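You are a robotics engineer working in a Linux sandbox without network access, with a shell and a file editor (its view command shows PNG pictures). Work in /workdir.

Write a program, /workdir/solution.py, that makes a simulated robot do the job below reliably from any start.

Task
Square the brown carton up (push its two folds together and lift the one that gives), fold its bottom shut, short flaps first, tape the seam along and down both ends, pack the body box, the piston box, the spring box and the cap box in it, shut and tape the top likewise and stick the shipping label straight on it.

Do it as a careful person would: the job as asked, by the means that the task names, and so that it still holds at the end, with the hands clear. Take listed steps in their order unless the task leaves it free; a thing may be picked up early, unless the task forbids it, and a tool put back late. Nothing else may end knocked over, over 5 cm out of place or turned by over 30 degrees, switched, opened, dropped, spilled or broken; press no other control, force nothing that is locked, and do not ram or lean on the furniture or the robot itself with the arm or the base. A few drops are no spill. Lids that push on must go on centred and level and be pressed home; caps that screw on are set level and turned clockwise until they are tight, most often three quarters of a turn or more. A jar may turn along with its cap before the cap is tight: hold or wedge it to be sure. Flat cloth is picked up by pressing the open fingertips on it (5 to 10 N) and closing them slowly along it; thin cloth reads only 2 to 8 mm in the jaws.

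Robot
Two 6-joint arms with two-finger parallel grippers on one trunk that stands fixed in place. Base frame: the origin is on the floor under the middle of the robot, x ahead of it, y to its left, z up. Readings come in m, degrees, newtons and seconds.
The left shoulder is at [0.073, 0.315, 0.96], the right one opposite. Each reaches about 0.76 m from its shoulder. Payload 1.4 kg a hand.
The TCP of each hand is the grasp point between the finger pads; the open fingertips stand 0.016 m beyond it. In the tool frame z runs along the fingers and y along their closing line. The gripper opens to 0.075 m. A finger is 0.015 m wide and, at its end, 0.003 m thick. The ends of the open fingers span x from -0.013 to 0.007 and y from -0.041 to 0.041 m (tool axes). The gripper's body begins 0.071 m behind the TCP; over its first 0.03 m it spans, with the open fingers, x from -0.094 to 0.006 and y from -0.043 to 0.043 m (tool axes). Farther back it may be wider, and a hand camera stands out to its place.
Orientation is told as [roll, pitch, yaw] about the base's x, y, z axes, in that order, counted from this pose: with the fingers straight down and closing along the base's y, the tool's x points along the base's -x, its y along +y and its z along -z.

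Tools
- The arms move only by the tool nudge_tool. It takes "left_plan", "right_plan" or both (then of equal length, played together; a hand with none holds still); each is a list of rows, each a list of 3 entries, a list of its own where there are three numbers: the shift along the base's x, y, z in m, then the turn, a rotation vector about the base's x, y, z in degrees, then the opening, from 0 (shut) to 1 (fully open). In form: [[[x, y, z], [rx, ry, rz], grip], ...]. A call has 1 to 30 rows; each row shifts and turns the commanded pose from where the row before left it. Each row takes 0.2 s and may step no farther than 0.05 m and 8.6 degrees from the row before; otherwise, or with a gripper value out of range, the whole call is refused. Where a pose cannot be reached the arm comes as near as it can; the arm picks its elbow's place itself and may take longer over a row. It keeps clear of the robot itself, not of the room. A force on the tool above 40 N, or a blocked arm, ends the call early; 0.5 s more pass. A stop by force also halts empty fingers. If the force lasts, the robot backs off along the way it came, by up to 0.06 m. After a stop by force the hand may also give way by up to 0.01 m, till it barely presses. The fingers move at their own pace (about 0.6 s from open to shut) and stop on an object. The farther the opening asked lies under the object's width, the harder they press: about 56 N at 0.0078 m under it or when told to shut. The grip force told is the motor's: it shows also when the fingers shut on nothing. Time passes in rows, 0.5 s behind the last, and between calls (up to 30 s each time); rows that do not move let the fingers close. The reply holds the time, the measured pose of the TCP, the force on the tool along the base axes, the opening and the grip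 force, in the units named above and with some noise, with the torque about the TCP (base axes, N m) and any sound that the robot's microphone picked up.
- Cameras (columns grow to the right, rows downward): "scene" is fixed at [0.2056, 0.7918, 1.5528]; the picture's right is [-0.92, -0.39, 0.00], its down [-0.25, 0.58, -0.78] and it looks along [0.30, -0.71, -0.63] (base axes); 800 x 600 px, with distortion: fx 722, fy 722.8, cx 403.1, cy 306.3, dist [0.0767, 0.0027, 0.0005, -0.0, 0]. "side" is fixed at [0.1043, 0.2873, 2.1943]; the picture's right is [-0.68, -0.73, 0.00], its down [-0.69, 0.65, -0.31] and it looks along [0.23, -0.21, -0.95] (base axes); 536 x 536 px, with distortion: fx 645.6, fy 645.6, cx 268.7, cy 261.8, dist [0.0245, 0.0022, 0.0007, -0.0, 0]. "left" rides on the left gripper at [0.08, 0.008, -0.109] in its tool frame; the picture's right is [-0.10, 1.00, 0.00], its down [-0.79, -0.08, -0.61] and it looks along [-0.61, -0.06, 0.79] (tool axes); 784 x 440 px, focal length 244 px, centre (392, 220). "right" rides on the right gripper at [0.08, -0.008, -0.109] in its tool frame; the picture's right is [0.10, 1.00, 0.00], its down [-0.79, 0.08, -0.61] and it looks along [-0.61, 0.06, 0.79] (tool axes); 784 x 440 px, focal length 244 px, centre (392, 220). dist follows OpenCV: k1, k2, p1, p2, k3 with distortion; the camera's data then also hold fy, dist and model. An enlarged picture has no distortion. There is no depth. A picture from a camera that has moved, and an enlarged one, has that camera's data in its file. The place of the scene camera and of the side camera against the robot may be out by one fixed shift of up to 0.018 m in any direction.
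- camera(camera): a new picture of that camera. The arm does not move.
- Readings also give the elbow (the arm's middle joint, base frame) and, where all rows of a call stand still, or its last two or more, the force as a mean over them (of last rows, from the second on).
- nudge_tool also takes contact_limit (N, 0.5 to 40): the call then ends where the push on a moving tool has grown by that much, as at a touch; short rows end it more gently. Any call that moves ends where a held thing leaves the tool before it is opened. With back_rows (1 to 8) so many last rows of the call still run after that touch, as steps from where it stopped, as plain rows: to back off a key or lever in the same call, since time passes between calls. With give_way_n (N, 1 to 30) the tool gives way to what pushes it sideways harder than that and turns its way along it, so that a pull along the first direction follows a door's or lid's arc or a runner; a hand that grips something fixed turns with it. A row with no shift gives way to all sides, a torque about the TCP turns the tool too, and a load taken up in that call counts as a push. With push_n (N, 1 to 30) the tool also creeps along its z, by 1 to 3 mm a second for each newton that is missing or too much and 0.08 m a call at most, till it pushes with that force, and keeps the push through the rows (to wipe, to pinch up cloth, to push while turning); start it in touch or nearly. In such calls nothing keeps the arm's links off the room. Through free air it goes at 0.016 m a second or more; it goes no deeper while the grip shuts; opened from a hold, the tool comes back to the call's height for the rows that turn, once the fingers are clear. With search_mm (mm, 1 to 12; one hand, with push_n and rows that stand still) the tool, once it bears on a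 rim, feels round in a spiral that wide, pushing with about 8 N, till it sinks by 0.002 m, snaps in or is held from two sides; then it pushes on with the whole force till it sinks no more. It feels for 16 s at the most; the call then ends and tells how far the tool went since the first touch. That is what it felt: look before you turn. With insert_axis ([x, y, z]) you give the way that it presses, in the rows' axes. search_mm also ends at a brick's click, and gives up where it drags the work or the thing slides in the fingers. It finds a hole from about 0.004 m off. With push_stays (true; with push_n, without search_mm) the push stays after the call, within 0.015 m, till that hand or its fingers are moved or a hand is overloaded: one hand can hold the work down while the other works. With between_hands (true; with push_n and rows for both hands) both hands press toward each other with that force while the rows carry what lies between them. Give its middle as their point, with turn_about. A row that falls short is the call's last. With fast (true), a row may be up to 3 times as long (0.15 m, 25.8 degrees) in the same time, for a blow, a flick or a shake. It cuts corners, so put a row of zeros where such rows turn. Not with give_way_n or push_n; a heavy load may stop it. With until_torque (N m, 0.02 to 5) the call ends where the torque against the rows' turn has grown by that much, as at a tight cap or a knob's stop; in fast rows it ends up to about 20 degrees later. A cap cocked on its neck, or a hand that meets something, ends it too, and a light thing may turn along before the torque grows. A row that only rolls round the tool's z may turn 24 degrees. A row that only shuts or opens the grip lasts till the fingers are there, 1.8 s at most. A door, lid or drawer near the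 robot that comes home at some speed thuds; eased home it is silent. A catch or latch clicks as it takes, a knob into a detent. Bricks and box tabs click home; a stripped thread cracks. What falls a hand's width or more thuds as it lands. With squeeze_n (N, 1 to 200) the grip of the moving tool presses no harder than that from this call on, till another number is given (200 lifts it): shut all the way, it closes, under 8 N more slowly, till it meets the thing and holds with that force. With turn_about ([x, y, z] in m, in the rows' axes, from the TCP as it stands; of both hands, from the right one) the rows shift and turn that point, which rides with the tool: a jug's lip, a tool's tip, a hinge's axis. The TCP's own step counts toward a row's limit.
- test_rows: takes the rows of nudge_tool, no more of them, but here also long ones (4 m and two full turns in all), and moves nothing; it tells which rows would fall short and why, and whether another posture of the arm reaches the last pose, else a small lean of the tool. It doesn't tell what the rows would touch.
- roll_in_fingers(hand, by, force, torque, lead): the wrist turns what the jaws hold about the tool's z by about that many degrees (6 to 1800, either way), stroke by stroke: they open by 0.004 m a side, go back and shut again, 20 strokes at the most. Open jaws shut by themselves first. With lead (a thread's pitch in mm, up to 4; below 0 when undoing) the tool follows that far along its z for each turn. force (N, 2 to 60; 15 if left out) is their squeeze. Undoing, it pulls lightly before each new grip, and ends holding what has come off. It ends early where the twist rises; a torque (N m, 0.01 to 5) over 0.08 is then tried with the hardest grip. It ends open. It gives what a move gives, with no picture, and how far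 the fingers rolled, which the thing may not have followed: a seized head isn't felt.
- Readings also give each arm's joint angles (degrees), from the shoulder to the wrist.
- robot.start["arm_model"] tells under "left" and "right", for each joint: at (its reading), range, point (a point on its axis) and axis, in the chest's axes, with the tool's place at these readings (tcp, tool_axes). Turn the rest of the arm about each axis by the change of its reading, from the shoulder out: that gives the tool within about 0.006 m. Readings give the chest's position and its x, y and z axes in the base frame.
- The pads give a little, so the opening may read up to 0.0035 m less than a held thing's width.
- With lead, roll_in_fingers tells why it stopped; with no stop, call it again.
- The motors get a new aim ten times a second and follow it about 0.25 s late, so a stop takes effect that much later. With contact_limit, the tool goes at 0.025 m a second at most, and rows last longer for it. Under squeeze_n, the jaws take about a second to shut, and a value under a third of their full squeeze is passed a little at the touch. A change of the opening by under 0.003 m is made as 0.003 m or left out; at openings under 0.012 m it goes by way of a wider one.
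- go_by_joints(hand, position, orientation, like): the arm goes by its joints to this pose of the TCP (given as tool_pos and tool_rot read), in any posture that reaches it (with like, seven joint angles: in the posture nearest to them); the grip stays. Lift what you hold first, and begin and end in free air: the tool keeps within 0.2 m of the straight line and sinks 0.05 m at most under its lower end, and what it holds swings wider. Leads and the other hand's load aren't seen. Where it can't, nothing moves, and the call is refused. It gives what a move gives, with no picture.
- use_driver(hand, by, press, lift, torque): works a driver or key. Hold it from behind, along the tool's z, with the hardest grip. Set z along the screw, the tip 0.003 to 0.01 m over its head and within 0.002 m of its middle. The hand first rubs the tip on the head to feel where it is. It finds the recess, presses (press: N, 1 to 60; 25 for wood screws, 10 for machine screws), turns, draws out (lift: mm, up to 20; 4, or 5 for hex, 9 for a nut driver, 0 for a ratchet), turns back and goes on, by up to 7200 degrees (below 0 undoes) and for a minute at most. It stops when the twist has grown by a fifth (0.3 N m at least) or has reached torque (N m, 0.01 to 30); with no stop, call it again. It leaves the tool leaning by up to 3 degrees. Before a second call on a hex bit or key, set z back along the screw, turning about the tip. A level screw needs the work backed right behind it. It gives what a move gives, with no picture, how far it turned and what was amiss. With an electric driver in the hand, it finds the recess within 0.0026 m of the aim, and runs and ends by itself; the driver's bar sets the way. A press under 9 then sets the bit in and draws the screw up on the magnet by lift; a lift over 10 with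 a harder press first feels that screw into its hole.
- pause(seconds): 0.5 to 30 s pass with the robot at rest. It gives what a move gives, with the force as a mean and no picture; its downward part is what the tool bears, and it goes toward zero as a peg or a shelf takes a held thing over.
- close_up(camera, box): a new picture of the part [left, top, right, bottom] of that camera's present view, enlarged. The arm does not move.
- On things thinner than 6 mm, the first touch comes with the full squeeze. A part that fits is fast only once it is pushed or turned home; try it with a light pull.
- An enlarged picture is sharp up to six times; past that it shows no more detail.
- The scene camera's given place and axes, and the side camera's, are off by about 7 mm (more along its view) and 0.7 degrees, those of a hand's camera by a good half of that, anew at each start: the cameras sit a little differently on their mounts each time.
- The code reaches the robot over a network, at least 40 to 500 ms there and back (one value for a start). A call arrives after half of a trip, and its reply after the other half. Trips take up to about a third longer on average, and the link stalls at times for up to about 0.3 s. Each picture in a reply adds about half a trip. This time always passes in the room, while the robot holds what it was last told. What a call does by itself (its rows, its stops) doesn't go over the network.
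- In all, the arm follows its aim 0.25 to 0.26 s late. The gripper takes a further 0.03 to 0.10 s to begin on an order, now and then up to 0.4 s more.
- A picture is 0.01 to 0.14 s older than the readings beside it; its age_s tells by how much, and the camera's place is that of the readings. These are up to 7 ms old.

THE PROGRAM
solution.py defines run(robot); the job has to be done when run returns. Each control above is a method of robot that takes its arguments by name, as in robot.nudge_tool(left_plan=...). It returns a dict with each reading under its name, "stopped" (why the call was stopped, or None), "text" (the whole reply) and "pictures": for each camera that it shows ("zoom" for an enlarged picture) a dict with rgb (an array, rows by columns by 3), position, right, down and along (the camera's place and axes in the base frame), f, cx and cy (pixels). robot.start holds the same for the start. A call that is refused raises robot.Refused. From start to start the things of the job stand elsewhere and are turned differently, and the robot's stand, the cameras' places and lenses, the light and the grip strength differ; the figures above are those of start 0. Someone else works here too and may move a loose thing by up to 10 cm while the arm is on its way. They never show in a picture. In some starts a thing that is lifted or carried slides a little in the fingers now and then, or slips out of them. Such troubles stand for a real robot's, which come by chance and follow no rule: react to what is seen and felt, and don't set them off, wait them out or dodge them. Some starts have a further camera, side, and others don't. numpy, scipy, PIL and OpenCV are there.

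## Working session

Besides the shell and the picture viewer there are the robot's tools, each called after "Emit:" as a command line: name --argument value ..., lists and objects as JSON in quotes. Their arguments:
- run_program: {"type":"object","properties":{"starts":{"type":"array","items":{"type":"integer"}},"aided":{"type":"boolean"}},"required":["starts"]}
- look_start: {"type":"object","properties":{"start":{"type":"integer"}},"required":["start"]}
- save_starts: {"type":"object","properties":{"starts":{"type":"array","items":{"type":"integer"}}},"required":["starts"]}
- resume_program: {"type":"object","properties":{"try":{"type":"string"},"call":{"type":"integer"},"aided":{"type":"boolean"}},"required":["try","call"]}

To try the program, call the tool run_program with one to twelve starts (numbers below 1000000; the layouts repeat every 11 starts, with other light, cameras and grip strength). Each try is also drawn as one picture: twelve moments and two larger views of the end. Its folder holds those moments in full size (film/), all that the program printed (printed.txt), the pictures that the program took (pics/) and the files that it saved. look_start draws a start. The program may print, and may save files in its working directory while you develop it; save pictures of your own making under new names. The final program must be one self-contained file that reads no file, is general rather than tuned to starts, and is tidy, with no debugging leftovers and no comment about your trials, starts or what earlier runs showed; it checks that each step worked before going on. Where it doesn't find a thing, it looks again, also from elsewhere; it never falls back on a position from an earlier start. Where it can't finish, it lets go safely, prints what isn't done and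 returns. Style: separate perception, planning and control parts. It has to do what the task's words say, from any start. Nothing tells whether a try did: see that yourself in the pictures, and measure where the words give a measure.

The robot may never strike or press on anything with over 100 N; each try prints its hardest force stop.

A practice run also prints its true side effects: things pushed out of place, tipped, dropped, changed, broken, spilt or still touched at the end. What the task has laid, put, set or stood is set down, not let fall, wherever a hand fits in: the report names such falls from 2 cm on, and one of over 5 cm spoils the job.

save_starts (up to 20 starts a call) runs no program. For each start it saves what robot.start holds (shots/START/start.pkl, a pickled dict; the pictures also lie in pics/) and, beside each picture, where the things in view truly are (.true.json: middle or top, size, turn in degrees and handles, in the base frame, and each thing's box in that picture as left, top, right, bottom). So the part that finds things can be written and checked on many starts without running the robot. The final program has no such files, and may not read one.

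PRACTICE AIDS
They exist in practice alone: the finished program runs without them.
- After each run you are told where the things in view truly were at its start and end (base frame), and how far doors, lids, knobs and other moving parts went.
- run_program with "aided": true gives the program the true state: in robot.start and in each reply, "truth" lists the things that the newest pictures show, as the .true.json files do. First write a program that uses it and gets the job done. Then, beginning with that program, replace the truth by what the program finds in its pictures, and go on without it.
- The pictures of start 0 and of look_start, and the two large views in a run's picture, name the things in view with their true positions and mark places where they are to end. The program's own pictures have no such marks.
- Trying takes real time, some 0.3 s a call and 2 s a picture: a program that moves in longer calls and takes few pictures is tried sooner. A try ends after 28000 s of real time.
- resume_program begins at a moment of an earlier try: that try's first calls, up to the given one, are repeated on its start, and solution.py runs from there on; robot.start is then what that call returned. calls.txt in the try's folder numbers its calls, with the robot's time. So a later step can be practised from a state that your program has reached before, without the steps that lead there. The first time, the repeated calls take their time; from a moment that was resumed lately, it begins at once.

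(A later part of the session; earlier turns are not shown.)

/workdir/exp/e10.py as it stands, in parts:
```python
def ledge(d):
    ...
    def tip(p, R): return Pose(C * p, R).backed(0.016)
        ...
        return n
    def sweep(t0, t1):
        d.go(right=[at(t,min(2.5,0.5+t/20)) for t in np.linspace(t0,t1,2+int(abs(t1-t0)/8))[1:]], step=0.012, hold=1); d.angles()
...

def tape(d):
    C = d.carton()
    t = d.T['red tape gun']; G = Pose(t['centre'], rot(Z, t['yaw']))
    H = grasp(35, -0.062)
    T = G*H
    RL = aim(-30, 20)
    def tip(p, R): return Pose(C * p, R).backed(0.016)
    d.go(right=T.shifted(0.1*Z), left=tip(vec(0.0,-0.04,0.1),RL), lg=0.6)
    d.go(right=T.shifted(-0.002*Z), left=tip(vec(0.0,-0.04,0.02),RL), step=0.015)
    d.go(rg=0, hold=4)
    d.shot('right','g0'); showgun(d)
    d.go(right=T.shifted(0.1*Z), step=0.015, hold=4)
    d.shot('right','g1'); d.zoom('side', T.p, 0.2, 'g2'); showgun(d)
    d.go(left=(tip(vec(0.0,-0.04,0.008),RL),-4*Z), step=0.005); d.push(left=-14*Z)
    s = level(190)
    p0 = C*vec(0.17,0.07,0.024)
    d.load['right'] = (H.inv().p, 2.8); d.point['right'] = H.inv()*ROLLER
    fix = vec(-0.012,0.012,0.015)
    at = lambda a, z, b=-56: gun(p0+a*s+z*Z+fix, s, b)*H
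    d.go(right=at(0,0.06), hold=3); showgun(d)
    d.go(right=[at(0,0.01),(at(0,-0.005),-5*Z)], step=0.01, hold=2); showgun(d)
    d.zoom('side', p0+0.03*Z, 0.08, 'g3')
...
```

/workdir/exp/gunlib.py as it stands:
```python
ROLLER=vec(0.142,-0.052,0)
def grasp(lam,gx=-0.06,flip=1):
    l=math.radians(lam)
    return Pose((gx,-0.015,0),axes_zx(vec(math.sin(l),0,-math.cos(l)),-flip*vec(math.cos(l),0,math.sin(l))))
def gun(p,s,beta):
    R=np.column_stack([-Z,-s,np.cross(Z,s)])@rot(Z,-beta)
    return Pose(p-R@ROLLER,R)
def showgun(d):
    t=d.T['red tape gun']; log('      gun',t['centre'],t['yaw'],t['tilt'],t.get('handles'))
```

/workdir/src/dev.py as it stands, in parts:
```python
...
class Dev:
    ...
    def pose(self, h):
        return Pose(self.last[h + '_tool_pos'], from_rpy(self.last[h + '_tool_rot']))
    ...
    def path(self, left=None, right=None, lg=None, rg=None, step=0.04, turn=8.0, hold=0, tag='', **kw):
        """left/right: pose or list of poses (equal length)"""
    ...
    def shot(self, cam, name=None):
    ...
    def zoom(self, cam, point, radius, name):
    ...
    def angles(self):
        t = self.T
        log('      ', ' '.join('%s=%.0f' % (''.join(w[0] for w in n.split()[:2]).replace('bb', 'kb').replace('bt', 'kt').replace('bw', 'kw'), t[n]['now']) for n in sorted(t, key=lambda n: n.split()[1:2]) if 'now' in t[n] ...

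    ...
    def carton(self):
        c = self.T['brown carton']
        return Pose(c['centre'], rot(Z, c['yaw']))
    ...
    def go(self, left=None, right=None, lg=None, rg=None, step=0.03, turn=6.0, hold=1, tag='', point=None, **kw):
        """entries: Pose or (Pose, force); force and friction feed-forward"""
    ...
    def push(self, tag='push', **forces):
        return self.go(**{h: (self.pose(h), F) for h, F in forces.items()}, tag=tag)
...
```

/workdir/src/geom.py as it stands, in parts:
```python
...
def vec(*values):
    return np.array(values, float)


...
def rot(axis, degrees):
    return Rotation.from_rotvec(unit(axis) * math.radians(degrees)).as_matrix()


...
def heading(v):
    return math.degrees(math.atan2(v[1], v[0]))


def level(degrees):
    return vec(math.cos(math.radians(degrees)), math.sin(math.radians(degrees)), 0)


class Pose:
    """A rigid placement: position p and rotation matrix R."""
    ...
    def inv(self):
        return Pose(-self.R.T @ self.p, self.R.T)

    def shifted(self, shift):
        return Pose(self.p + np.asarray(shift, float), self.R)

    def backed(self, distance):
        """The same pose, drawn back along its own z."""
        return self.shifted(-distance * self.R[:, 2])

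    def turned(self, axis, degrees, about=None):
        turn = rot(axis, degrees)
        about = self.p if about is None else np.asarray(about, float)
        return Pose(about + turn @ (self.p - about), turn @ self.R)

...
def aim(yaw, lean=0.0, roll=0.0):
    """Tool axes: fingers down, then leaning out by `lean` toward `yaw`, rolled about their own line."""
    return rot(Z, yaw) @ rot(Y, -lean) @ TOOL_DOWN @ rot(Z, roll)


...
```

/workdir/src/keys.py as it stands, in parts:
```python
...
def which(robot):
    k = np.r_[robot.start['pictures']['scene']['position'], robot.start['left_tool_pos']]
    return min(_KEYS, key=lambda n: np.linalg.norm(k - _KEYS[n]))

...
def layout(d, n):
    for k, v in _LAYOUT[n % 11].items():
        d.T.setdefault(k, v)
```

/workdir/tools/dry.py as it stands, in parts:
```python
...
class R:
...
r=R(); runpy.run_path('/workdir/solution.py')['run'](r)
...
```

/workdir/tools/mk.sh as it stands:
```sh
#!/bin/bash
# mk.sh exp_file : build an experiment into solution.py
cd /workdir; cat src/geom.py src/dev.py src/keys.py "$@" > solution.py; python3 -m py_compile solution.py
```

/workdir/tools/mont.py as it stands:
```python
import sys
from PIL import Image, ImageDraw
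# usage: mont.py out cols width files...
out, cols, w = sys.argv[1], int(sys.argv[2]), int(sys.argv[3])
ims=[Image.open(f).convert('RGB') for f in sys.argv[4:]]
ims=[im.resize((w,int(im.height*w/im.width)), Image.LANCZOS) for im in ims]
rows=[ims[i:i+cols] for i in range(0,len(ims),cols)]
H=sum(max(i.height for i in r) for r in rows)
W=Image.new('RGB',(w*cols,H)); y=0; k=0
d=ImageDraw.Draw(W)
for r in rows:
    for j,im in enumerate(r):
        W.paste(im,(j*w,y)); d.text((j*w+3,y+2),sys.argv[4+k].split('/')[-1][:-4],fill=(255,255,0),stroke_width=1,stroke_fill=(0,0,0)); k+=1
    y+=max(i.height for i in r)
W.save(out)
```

View /workdir/tmp/m.png

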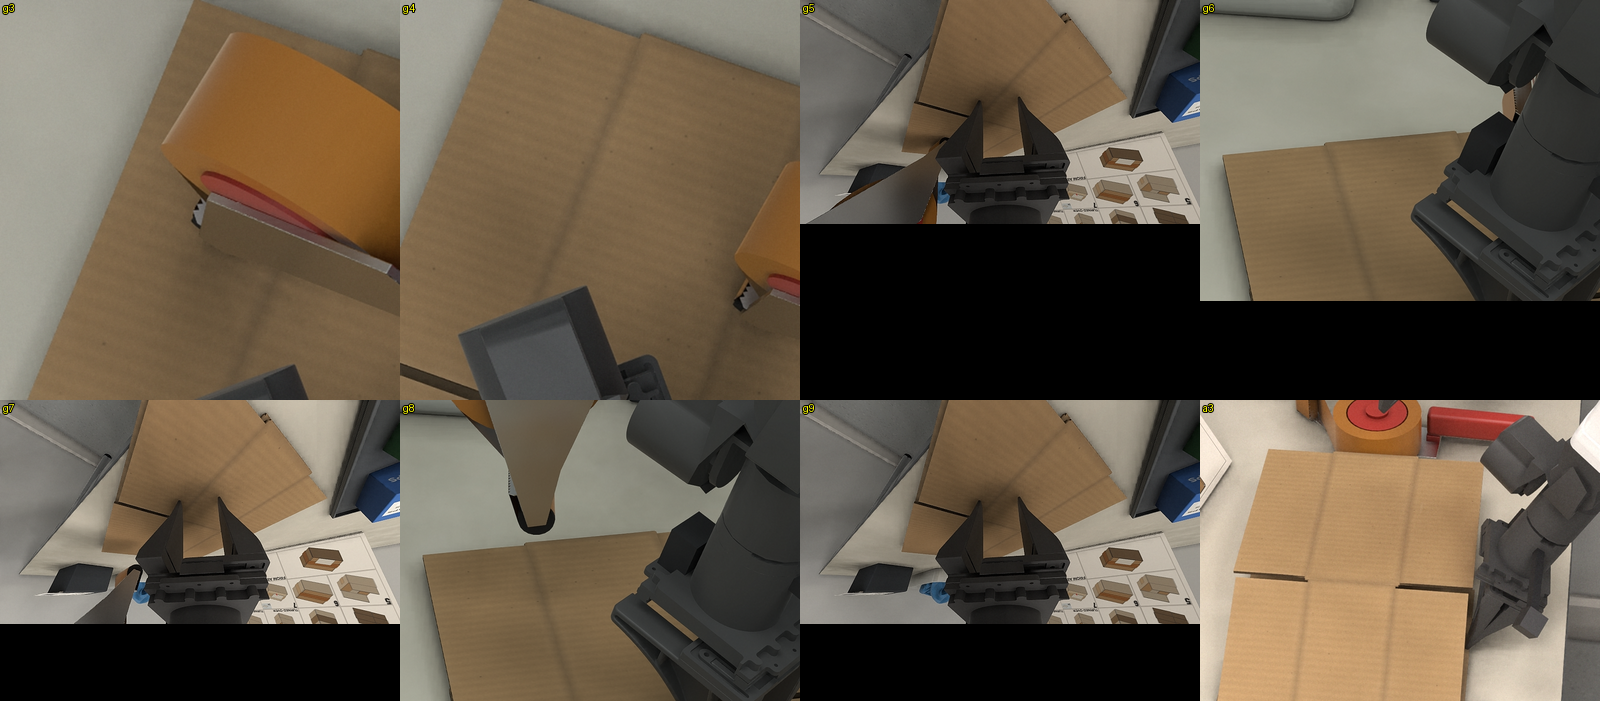

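```bash
cd /workdir
python3 - <<'EOF'
s=open('/workdir/exp/e10.py').read()
a=s.index("    def sweep"); b=s.index("def tape")
s=s[:a]+'''    d.go(right=[at(t,min(2.5,0.5+t/20)) for t in np.linspace(2,80,11)[1:]], step=0.012, hold=1); d.angles()
    R2 = rot(ey, 20) @ aim(heading(ey)+20, 40)
    def over(th):
        t = math.radians(th); u = vec(math.cos(t),0,math.sin(t)); n = vec(-math.sin(t),0,math.cos(t))
        return (tip(vec(0.105,0.0,0.004)+0.10*u-0.006*n, R2), C.R@(4*n))
    out = over(90)[0].shifted(0.16*ex-0.04*Z)
    d.go(right=d.pose('right').shifted(0.18*ex), step=0.015, hold=1); d.angles()
    for top in (105,):
        d.go(right=out); d.go(right=[over(t) for t in np.linspace(50,top,8)], step=0.015, hold=2); d.angles()
        d.zoom('scene', C*vec(0.07,-0.05,0.05), 0.2, 'a%d'%top)
        d.go(right=[over(t) for t in np.linspace(top,50,8)]+[out], step=0.015, hold=2); d.angles()
    R2 = aim(50, 55)
    out = over(90)[0].shifted(0.16*ex-0.04*Z)
    for top in (120,138):
        d.go(right=out); d.go(right=[over(t) for t in np.linspace(55,top,8)], step=0.015, hold=2); d.angles()
        d.zoom('scene', C*vec(0.07,-0.05,0.05), 0.2, 'a%d'%top)
        d.go(right=[over(t) for t in np.linspace(top,55,8)]+[out], step=0.015, hold=2); d.angles()

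'''+s[b:]
a=s.index("    d.go(left=(tip(vec(0.0,-0.04,0.008)"); b=s.index("def run")
s=s[:a]+'''    d.go(left=Pose((0.5,0.33,0.92), aim(-70,35)))
    d.load['right'] = (H.inv().p, 3.6); d.point['right'] = H.inv()*ROLLER
    fix = vec(-0.012,0.012,0.015)
    for k,(p0, s, F, lev) in enumerate(((C*vec(0.2,0.07,0.024), level(192), 12, 4),(C*vec(-0.03,0.06,0.02), level(198), 12, 4),(C*vec(0.1,0.07,0.024), level(195), 16, 8))):
        at = lambda a, z, b=-40: gun(p0+a*s+z*Z+fix, s, b).turned(s, -lev, p0+a*s)*H
        d.go(right=at(0,0.06), hold=1); showgun(d)
        d.go(right=[at(0,0.01),(at(0,-0.005),-F*Z)], step=0.01, hold=5); showgun(d)
        d.go(right=(at(0.11,-0.005),-F*Z+3*s), step=0.006, hold=2); showgun(d); d.angles()
        d.zoom('side', p0+0.05*s, 0.1, 'g%d'%k)
        d.go(right=at(0.11,0.06), step=0.008, hold=2)
    d.zoom('scene', C*vec(0.07,0,0), 0.15, 'g8'); d.shot('left','g9')

'''+s[b:]
s=s.replace("left=tip(vec(0.0,-0.04,0.02),RL), ","")
open('/workdir/exp/e11.py','w').write(s)
EOF
tools/mk.sh exp/gunlib.py exp/e11.py && python3 tools/dry.py 5 && python3 tools/dry.py 8; python3 - <<'EOF'
import sys; sys.path.insert(0,'/workdir/src')
from geom import *
exec(open('/workdir/exp/gunlib.py').read())
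s=level(192); print(gun(vec(0,0,0),s,-40).turned(s,-4).R[:,2])
EOF
```

```text
start 5 calls 22 t 56
   !! margin right -4.0 [ 41.8707  19.4579 139.656  -15.5921  50.152  122.0083]
   !! margin right -3.2 [ 40.041    3.9615 128.2971 -19.8307  48.0188 115.0075]
start 8 calls 25 t 56
[ 0.20740523 -0.97576488 -0.06975647]
```

```bash
cd /workdir && sed -i 's/b=-40: gun/b=-50: gun/' exp/e11.py && tools/mk.sh exp/gunlib.py exp/e11.py && python3 tools/dry.py 8
```

```text
   !! margin right -2.6 [ 45.0356  21.9716 150.4443 -34.5749  54.2393 120.5577]
   !! margin right -1.7 [ 43.1431   2.1015 140.9497 -38.6557  53.6043 112.5654]
start 8 calls 25 t 56
```

Emit:
run_program --starts '[5,8]' --aided true

```text
start 5: the program ran to its end; ended at 59 s after 22 calls; force stops 0; side effects: carton front bottom is still touched; picture: runs/016_start5/film.png
truly, at the start (base frame, m): brown carton middle [0.545, 0.173, 0.742], turned -88.0 degrees; body box middle [0.437, 0.437, 0.762], turned -88.0 degrees; brown carton inside top [0.503, 0.172, 0.818], turned -88.0 degrees; piston box middle [0.437, 0.349, 0.762], turned -93.0 degrees; spring box middle [0.559, 0.437, 0.762], turned -91.0 degrees; cap box middle [0.559, 0.349, 0.762], turned -87.0 degrees; shipping label middle [0.433, -0.351, 0.815], turned -106.0 degrees; brown carton back bottom flap middle [0.464, 0.021, 0.751], turned to 0.0 degrees (shut 90.0, open 0.0); brown carton right bottom flap middle [0.468, -0.009, 0.744], turned to -0.0 degrees (shut 90.0, open 0.0); brown carton front bottom flap middle [0.459, 0.171, 0.742], turned to 0.0 degrees (shut 90.0, open 0.0); brown carton left bottom flap middle [0.462, 0.201, 0.748], turned to 0.0 degrees (shut 90.0, open 0.0); brown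 carton back wall middle [0.55, 0.023, 0.751], turned to 178.0 degrees (shut 90.0, open 0.0); brown carton left wall middle [0.544, 0.203, 0.748], turned to 2.0 degrees (shut 90.0, open 0.0); red tape gun middle [0.538, -0.175, 0.769], turned -2.0 degrees; grey goods tray middle [0.498, 0.393, 0.745], turned -90.0 degrees; brown carton back top flap middle [0.636, 0.026, 0.751], turned to 0.0 degrees (shut 90.0, open 0.0)
truly, at the end (base frame, m): brown carton middle [0.551, 0.178, 0.742], turned -88.0 degrees; body box middle [0.437, 0.437, 0.762], turned -88.0 degrees; brown carton inside top [0.509, 0.176, 0.819], turned -88.0 degrees; piston box middle [0.437, 0.349, 0.762], turned -93.0 degrees; spring box middle [0.559, 0.437, 0.762], turned -91.0 degrees; cap box middle [0.559, 0.349, 0.762], turned -87.0 degrees; shipping label middle [0.433, -0.351, 0.815], turned -106.0 degrees; brown carton front bottom flap middle [0.465, 0.174, 0.742], turned to -0.1 degrees (shut 90.0, open 0.0); brown carton left bottom flap middle [0.468, 0.209, 0.769], turned to 0.1 degrees (shut 90.0, open 0.0); red tape gun middle [0.538, -0.175, 0.769], turned -2.0 degrees; brown carton right wall middle [0.559, 0.001, 0.766], turned to 18.4 degrees (shut 90.0, open 0.0); brown carton back bottom flap middle [0.471, 0.032, 0.793], turned to 0.0 degrees (shut 90.0, open 0.0); brown carton right bottom flap middle [0.477, -0.002, 0.766], turned to -0.0 degrees (shut 90.0, open 0.0); brown carton left wall middle [0.55, 0.212, 0.769], turned to 18.4 degrees (shut 90.0, open 0.0); brown carton back wall middle [0.557, 0.036, 0.793], turned to 161.6 degrees (shut 90.0, open 0.0); brown carton right top flap middle [0.641, 0.005, 0.766], turned to -0.0 degrees (shut 90.0, open 0.0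)
truly, parts that move: brown carton back bottom flap turns from 90 (shut) to 0 (open) degrees: 0 at the start, 0 to 0 on the way, 0 at the end; brown carton right bottom flap turns from 90 (shut) to 0 (open) degrees: -0 at the start, -0 to -0 on the way, -0 at the end; brown carton front bottom flap turns from 90 (shut) to 0 (open) degrees: 0 at the start, -0.1 to 0 on the way, -0.1 at the end; brown carton left bottom flap turns from 90 (shut) to 0 (open) degrees: 0 at the start, 0 to 0.1 on the way, 0.1 at the end; brown carton back wall turns from 90 (shut) to 0 (open) degrees: 178 at the start, 103.4 to 178 on the way, 161.6 at the end; brown carton left wall turns from 90 (shut) to 0 (open) degrees: 2 at the start, 2 to 76.6 on the way, 18.4 at the end; brown carton back top flap turns from 90 (shut) to 0 (open) degrees: 0 at the start, 0 to 0 on the way, 0 at the end; brown carton left top flap turns from 90 (shut) to 0 (open) degrees: 0 at the start, 0 to 0 on the way, 0 at the end

start 8: the program ran to its end; ended at 63 s after 25 calls; force stops 0; side effects: tape gun is still touched; picture: runs/016_start8/film.png
truly, at the start (base frame, m): brown carton middle [0.455, 0.102, 0.742], turned -72.0 degrees; body box middle [0.437, 0.387, 0.762], turned -88.0 degrees; brown carton inside top [0.415, 0.089, 0.818], turned -72.0 degrees; piston box middle [0.437, 0.299, 0.762], turned -93.0 degrees; spring box middle [0.559, 0.387, 0.762], turned -91.0 degrees; cap box middle [0.559, 0.299, 0.762], turned -87.0 degrees; shipping label middle [0.434, -0.424, 0.815], turned -98.0 degrees; brown carton back bottom flap middle [0.418, -0.067, 0.751], turned to 0.0 degrees (shut 90.0, open 0.0); brown carton front bottom flap middle [0.373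, 0.076, 0.742], turned to 0.0 degrees (shut 90.0, open 0.0); brown carton left bottom flap middle [0.368, 0.105, 0.748], turned to 0.0 degrees (shut 90.0, open 0.0); brown carton back wall middle [0.5, -0.041, 0.751], turned to 178.0 degrees (shut 90.0, open 0.0); brown carton left wall middle [0.446, 0.13, 0.748], turned to 2.0 degrees (shut 90.0, open 0.0); red tape gun middle [0.522, -0.212, 0.769], turned 10.0 degrees; brown carton back top flap middle [0.583, -0.015, 0.751], turned to 0.0 degrees (shut 90.0, open 0.0); brown carton front top flap middle [0.538, 0.128, 0.742], turned to 0.0 degrees (shut 90.0, open 0.0); brown carton left top flap middle [0.525, 0.155, 0.748], turned to 0.0 degrees (shut 90.0, open 0.0)
truly, at the end (base frame, m): brown carton middle [0.455, 0.102, 0.742], turned -72.0 degrees; body box middle [0.437, 0.387, 0.762], turned -88.0 degrees; brown carton inside top [0.415, 0.089, 0.818], turned -72.0 degrees; piston box middle [0.437, 0.299, 0.762], turned -93.0 degrees; spring box middle [0.559, 0.387, 0.762], turned -91.0 degrees; cap box middle [0.559, 0.299, 0.762], turned -87.0 degrees; shipping label middle [0.434, -0.424, 0.815], turned -98.0 degrees; red tape gun middle [0.42, -0.032, 0.95], turned 15.0 degrees; grey goods tray middle [0.498, 0.343, 0.745], turned -90.0 degrees; brown carton back bottom flap middle [0.418, -0.067, 0.751], turned to 0.3 degrees (shut 90.0, open 0.0); brown carton left top flap middle [0.525, 0.155, 0.748], turned to 0.2 degrees (shut 90.0, open 0.0); brown carton front bottom flap middle [0.373, 0.076, 0.742], turned to 0.0 degrees (shut 90.0, open 0.0); brown carton left wall middle [0.446, 0.13, 0.748], turned to 2.0 degrees (shut 90.0, open 0.0); brown carton back wall middle [0.5, -0.041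, 0.751], turned to 178.0 degrees (shut 90.0, open 0.0); brown carton front top flap middle [0.538, 0.128, 0.742], turned to 0.1 degrees (shut 90.0, open 0.0); brown carton left bottom flap middle [0.368, 0.105, 0.748], turned to 0.0 degrees (shut 90.0, open 0.0)
truly, parts that move: brown carton back bottom flap turns from 90 (shut) to 0 (open) degrees: 0 at the start, 0 to 0.3 on the way, 0.3 at the end; brown carton front bottom flap turns from 90 (shut) to 0 (open) degrees: 0 at the start, 0 to 0 on the way, 0 at the end; brown carton left bottom flap turns from 90 (shut) to 0 (open) degrees: 0 at the start, 0 to 0 on the way, 0 at the end; brown carton back wall turns from 90 (shut) to 0 (open) degrees: 178 at the start, 178 to 178 on the way, 178 at the end; brown carton left wall turns from 90 (shut) to 0 (open) degrees: 2 at the start, 2 to 2 on the way, 2 at the end; brown carton back top flap turns from 90 (shut) to 0 (open) degrees: 0 at the start, 0 to 0.5 on the way, 0.5 at the end; brown carton front top flap turns from 90 (shut) to 0 (open) degrees: 0 at the start, 0 to 0.1 on the way, 0.1 at the end; brown carton left top flap turns from 90 (shut) to 0 (open) degrees: 0 at the start, 0 to 0.4 on the way, 0.2 at the end
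```

```bash
cd /workdir && cut -c1-110 runs/016_start5/log.txt | tail -19 | sed 's/kb=.*kw/kw/' | cut -c1-70;  cut -c1-110 runs/016_start8/log.txt | grep -v kb= | tail -22; python3 tools/mont.py tmp/m.png 4 400 runs/016_start8/g{0,1,2,8}.png runs/016_start5/a{105,120,138}.png runs/016_start8/g9.png
```

```text
9  r 505 30 901 | e -7 3 7 / 1 1 1 | F -3 -4 3 | w0
       kw=103 lw=77 | [0.551, 0.178, 0.742] -88.0 0
10  r 509 -150 901 | e 1 0 -0 / 0 -0 0 | F 1 0 1 | w0
       kw=156 lw=24 | [0.551, 0.178, 0.742] -88.0 0
11  r 545 -109 815 | e -1 -2 -2 / -0 1 0 | F -0 -0 0 | w0
12  r 532 99 857 | e -11 20 3 / 3 1 3 | F -1 -1 0 | w0
       kw=156 lw=24 | [0.551, 0.178, 0.742] -88.0 0
14  r 545 -107 815 | e -1 0 -2 / 0 -0 0 | F 0 0 -0 | w0
       kw=156 lw=24 | [0.551, 0.178, 0.742] -88.0 0
15  r 547 -108 817 | e -0 1 1 / -0 -0 0 | F 0 0 1 | w0
16  r 528 114 838 | e -16 13 -7 / 1 2 3 | F -1 -1 1 | w0
       kw=156 lw=24 | [0.551, 0.178, 0.742] -88.0 0
18  r 546 -109 813 | e -1 0 -2 / 0 0 0 | F 1 -0 -0 | w0
       kw=156 lw=24 | [0.551, 0.178, 0.742] -88.0 0
19  r 546 -109 813 | e -1 0 -2 / 0 0 0 | F 2 0 -1 | w0
20  r 527 130 809 | e -16 3 -18 / -1 3 2 | F -1 -2 0 | w0
       kw=162 lw=18 | [0.551, 0.178, 0.742] -88.0 0
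22  r 549 -108 816 | e 2 1 1 / -0 -1 0 | F 1 1 -1 | w0
       kw=162 lw=18 | [0.551, 0.178, 0.742] -88.0 0
10  r 444 -94 929 | e 0 -1 -7 / -1 3 -1 | F -2 -1 10 | w22
      gun [0.512, -0.093, 0.893] 9.0 90 [[0.432, -0.105, 0.944]]
11  r 330 -116 930 | e -7 1 -6 / 0 4 -0 | F 2 0 8 | w22
      gun [0.397, -0.111, 0.894] 11.0 92 [[0.317, -0.126, 0.944]]
13  r 335 -121 997 | e -2 0 -3 / -0 2 -0 | F 0 0 -4 | w22
14  r 367 105 990 | e -3 0 -7 / -1 2 -0 | F -1 -1 -4 | w22
      gun [0.434, 0.111, 0.941] 14.0 89 [[0.356, 0.091, 0.991]]
15  r 367 110 929 | e -1 1 -3 / -1 1 -0 | F -1 -0 10 | w22
      gun [0.439, 0.117, 0.891] 14.0 89 [[0.358, 0.096, 0.937]]
   !! margin right -2.6 [ 45.0356  21.9716 150.4443 -34.5749  54.2393 120.5577]
    None ['right hand out of reach, approached as far as the arm can: row 14 (row 14: joint 6 at its end (1 is
16  r 292 85 929 | e 28 10 -3 / -1 1 2 | F 1 1 8 | w22
      gun [0.367, 0.092, 0.89] 15.0 88 [[0.286, 0.069, 0.934]]
   !! margin right -1.7 [ 43.1431   2.1015 140.9497 -38.6557  53.6043 112.5654]
18  r 303 84 992 | e 38 14 -5 / 1 0 -0 | F 0 -1 -4 | w22
19  r 462 -12 993 | e 41 13 -7 / 1 1 -1 | F -1 -1 -3 | w22
      gun [0.53, -0.003, 0.948] 15.0 95 [[0.451, -0.023, 0.997]]
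20  r 454 -5 930 | e 35 12 -6 / -1 3 -2 | F -1 -1 11 | w22
      gun [0.525, 0.001, 0.894] 14.0 94 [[0.445, -0.018, 0.943]]
21  r 344 -35 927 | e 31 10 -9 / -2 4 -2 | F 2 -1 10 | w23
      gun [0.418, -0.031, 0.892] 13.0 94 [[0.336, -0.048, 0.937]]
23  r 353 -40 994 | e 38 14 -6 / 0 1 -1 | F 0 0 -5 | w22
```

View /workdir/tmp/m.png

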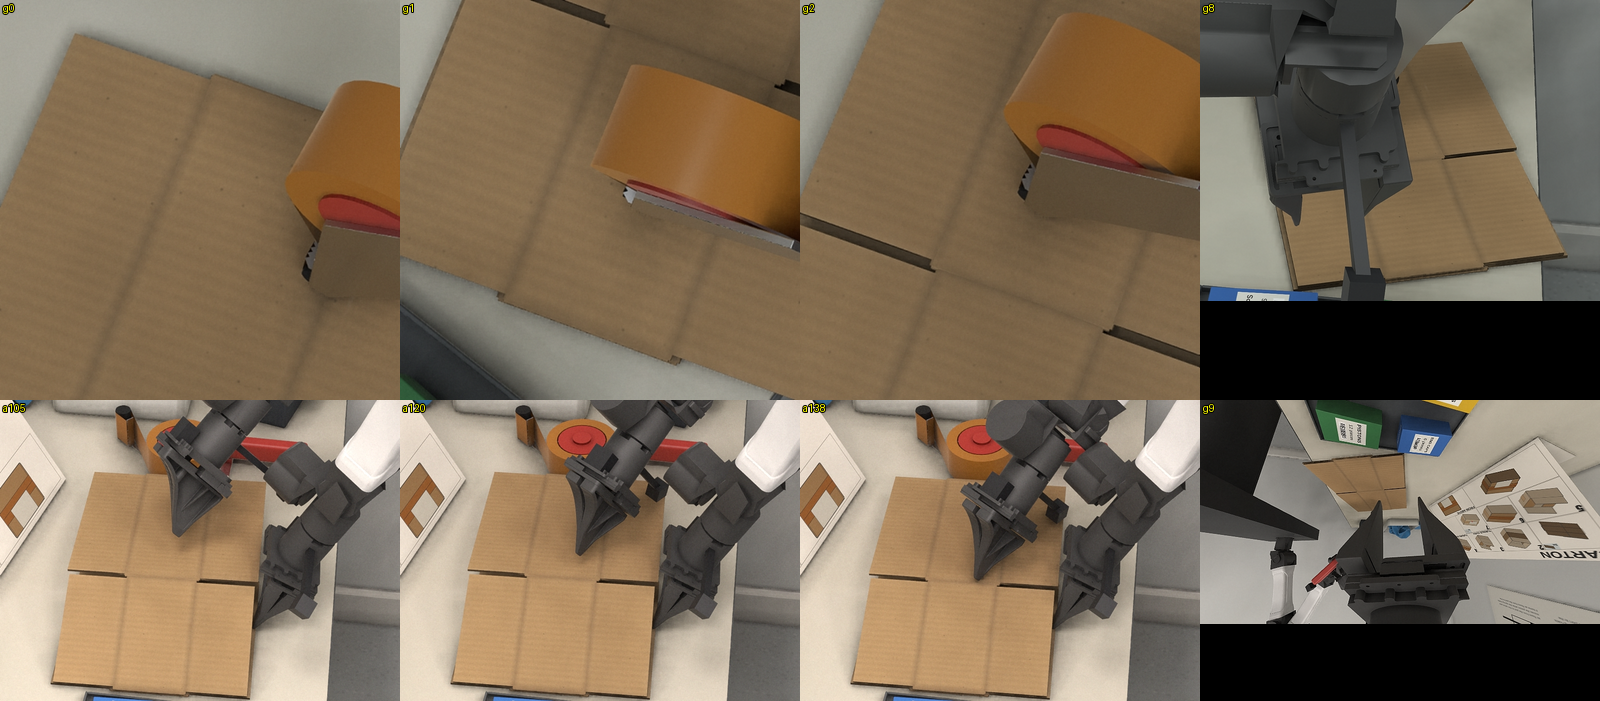

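```bash
cd /workdir
cat > exp/e12.py <<'EOF'
def tipat(C, p, R, side=0, g=0):
    """pose with a fingertip (side +1/-1: the pad on tool +y/-y) at p"""
    return Pose(C * p, R).backed(0.016).shifted(-side * 0.0375 * g * R[:, 1])

def erect(d):
    C = d.carton()
    ex, ey = C.R[:,0], C.R[:,1]
    RL = rot(ex, 30) @ aim(heading(ey)-90, 0)
    RR = rot(ey, 14) @ aim(heading(ey), 25)
    side = np.sign(RR[:,1] @ ex)
    yr = -0.01
    tl = lambda *p: tipat(C, vec(*p), RL)
    tr = lambda *p: tipat(C, vec(*p), RR, side, 1)
    d.go(left=tl(0.02,-0.15,0.1), right=tr(0.27,yr,0.12), lg=0, rg=1)
    d.go(left=tl(0.02,-0.15,0.012), right=tr(0.27,yr,0.012))
    d.go(left=(tl(0.02,-0.15,-0.002),-3*Z), right=(tr(0.27,yr,-0.002),-3*Z), step=0.005)
    z0 = (C.inv()*(d.pose('left')*vec(0,0,0.016)))[2]
    d.go(left=[tl(0.02,-0.15,z0+0.007), tl(0.02,-0.113,z0+0.007)], step=0.005)
    d.push(left=-15*Z+1*ey); d.angles()
    C = d.carton(); ex, ey = C.R[:,0], C.R[:,1]
    def at(th):
        t = math.radians(th); k = min(1, th/40)
        u = vec(math.cos(t),0,math.sin(t)); n = vec(-math.sin(t),0,math.cos(t))
        return (tr(*(vec(0.105,yr,0.002)+0.15*u+vec(0.002+0.004*math.sin(t),0,-0.009))), C.R@(vec(-6+2*k,0,0)+min(2,0.5+th/10)*math.cos(t)*Z))
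    d.go(right=(at(2)[0], -6*ex-2*Z), step=0.005); d.angles()
    d.go(right=[at(t) for t in np.linspace(2,30,6)[1:]], step=0.008); d.angles()
    d.go(right=[at(t) for t in np.linspace(30,89,10)[1:]], step=0.012); d.angles()
    d.go(right=(at(89)[0].shifted(-0.004*Z), -3*ex-10*Z)); d.angles()
    d.zoom('scene', C*vec(0.0,-0.05,0.07), 0.18, 'a0')
    d.push(left=0*Z)
    d.go(left=tl(0.02,-0.16,0.05)); d.angles()

def shortflap(d, hand, sx, top=115):
    C = d.carton(); ex, ey = C.R[:,0], C.R[:,1]
    R = aim(heading(ey)+sx*32, 58, 90*sx)
    if R[:,0] @ ex * sx > 0: R = aim(heading(ey)+sx*32, 58, -90*sx)
    def at(ph, F=0, r=0.058):
        p = math.radians(ph); u = vec(-sx*math.sin(p),-math.cos(p),0); n = vec(-sx*math.cos(p),math.sin(p),0)
        return (tipat(C, vec(sx*0.105,-0.044,0.065)+r*u-0.006*n, R), C.R@(F*n))
    d.go(**{hand:[at(0)[0].shifted(-0.07*ey+0.02*sx*ex+0.02*Z), at(0)[0].shifted(0.02*sx*ex)]})
    for a,b in ((0,45),(45,90),(90,top)):
        d.go(**{hand:[at(t,min(2,t/20)) for t in np.linspace(a,b,4)]}, step=0.012); d.angles()
    d.zoom('scene', C*vec(0.0,-0.05,0.07), 0.18, 'f%d'%d.n)
    d.go(**{hand:[at(90), at(90)[0].shifted(-0.10*ey)]}, step=0.012, hold=2); d.angles()

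def run(robot):
    d = Dev(robot)
    n = which(robot); layout(d, n)
    erect(d)
    shortflap(d, 'left', -1)
    C = d.carton(); ex = C.R[:,0]
    d.go(right=(d.pose('right'), -10*Z+1*ex)); d.angles()
    shortflap(d, 'left', -1, 125)
    d.go(right=(d.pose('right').shifted(0.005*ex), -10*Z+0*ex)); d.angles()
    d.go(right=[d.pose('right'), d.pose('right').shifted(0.05*Z+0.02*ex)], step=0.01, hold=4); d.angles()
    d.shot('left','c'); d.zoom('scene', C*vec(0.0,-0.05,0.07), 0.18, 'z')
EOF
tools/mk.sh exp/gunlib.py exp/e12.py && python3 tools/dry.py 5
```

```text
   !! margin right -7.3 [39.9228 70.7989 14.4917 63.3101 91.5079 39.8024]
   !! margin right -7.9 [39.5855 76.1089 15.4663 69.2295 93.0289 38.9453]
   !! margin right -6.3 [39.487  81.045  18.1443 73.5607 94.2298 38.6932]
start 5 calls 30 t 60
```

Emit:
run_program --starts '[5]' --aided true

```text
start 5: the program ran to its end; ended at 52 s after 31 calls; force stops 1, the hardest at 46 N; side effects: none; picture: runs/017_start5/film.png
truly, at the start (base frame, m): brown carton middle [0.545, 0.173, 0.742], turned -88.0 degrees; body box middle [0.437, 0.437, 0.762], turned -88.0 degrees; brown carton inside top [0.503, 0.172, 0.818], turned -88.0 degrees; piston box middle [0.437, 0.349, 0.762], turned -93.0 degrees; spring box middle [0.559, 0.437, 0.762], turned -91.0 degrees; cap box middle [0.559, 0.349, 0.762], turned -87.0 degrees; shipping label middle [0.433, -0.351, 0.815], turned -106.0 degrees; brown carton back bottom flap middle [0.464, 0.021, 0.751], turned to 0.0 degrees (shut 90.0, open 0.0); brown carton right bottom flap middle [0.468, -0.009, 0.744], turned to -0.0 degrees (shut 90.0, open 0.0); brown carton front bottom flap middle [0.459, 0.171, 0.742], turned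 to 0.0 degrees (shut 90.0, open 0.0); brown carton left bottom flap middle [0.462, 0.201, 0.748], turned to 0.0 degrees (shut 90.0, open 0.0); brown carton back wall middle [0.55, 0.023, 0.751], turned to 178.0 degrees (shut 90.0, open 0.0); brown carton left wall middle [0.544, 0.203, 0.748], turned to 2.0 degrees (shut 90.0, open 0.0); red tape gun middle [0.538, -0.175, 0.769], turned -2.0 degrees; grey goods tray middle [0.498, 0.393, 0.745], turned -90.0 degrees; brown carton back top flap middle [0.636, 0.026, 0.751], turned to 0.0 degrees (shut 90.0, open 0.0)
truly, at the end (base frame, m): brown carton middle [0.624, 0.175, 0.742], turned -109.0 degrees; body box middle [0.442, 0.448, 0.762], turned -87.0 degrees; brown carton inside top [0.584, 0.189, 0.818], turned -109.0 degrees; piston box middle [0.444, 0.366, 0.762], turned -86.0 degrees; spring box middle [0.563, 0.449, 0.762], turned -91.0 degrees; cap box middle [0.564, 0.361, 0.762], turned -87.0 degrees; shipping label middle [0.433, -0.351, 0.815], turned -106.0 degrees; brown carton back wall middle [0.582, 0.053, 0.823], turned to 149.1 degrees (shut 90.0, open 0.0); brown carton back bottom flap middle [0.501, 0.081, 0.822], turned to 1.5 degrees (shut 90.0, open 0.0); brown carton right wall middle [0.569, 0.014, 0.781], turned to 30.9 degrees (shut 90.0, open 0.0); brown carton right bottom flap middle [0.491, 0.041, 0.781], turned to -0.0 degrees (shut 90.0, open 0.0); brown carton front bottom flap middle [0.542, 0.203, 0.742], turned to 0.5 degrees (shut 90.0, open 0.0); brown carton left bottom flap middle [0.561, 0.244, 0.789], turned to -8.5 degrees (shut 90.0, open 0.0); brown carton back top flap middle [0.664, 0.025, 0.823], turned to 0.0 degrees (shut 90.0, open 0.0); brown carton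 right top flap middle [0.647, -0.013, 0.781], turned to -0.0 degrees (shut 90.0, open 0.0); grey goods tray middle [0.503, 0.406, 0.745], turned -89.0 degrees
truly, parts that move: brown carton back bottom flap turns from 90 (shut) to 0 (open) degrees: 0 at the start, -1.2 to 1.6 on the way, 1.5 at the end; brown carton right bottom flap turns from 90 (shut) to 0 (open) degrees: -0 at the start, -0 to -0 on the way, -0 at the end; brown carton front bottom flap turns from 90 (shut) to 0 (open) degrees: 0 at the start, -0.1 to 0.8 on the way, 0.5 at the end; brown carton left bottom flap turns from 90 (shut) to 0 (open) degrees: 0 at the start, -10.5 to 0.2 on the way, -8.5 at the end; brown carton back wall turns from 90 (shut) to 0 (open) degrees: 178 at the start, 101 to 178 on the way, 149.1 at the end; brown carton left wall turns from 90 (shut) to 0 (open) degrees: 2 at the start, 2 to 79 on the way, 30.9 at the end; brown carton back top flap turns from 90 (shut) to 0 (open) degrees: 0 at the start, 0 to 0 on the way, 0 at the end; brown carton left top flap turns from 90 (shut) to 0 (open) degrees: 0 at the start, 0 to 0.9 on the way, 0.9 at the end
```

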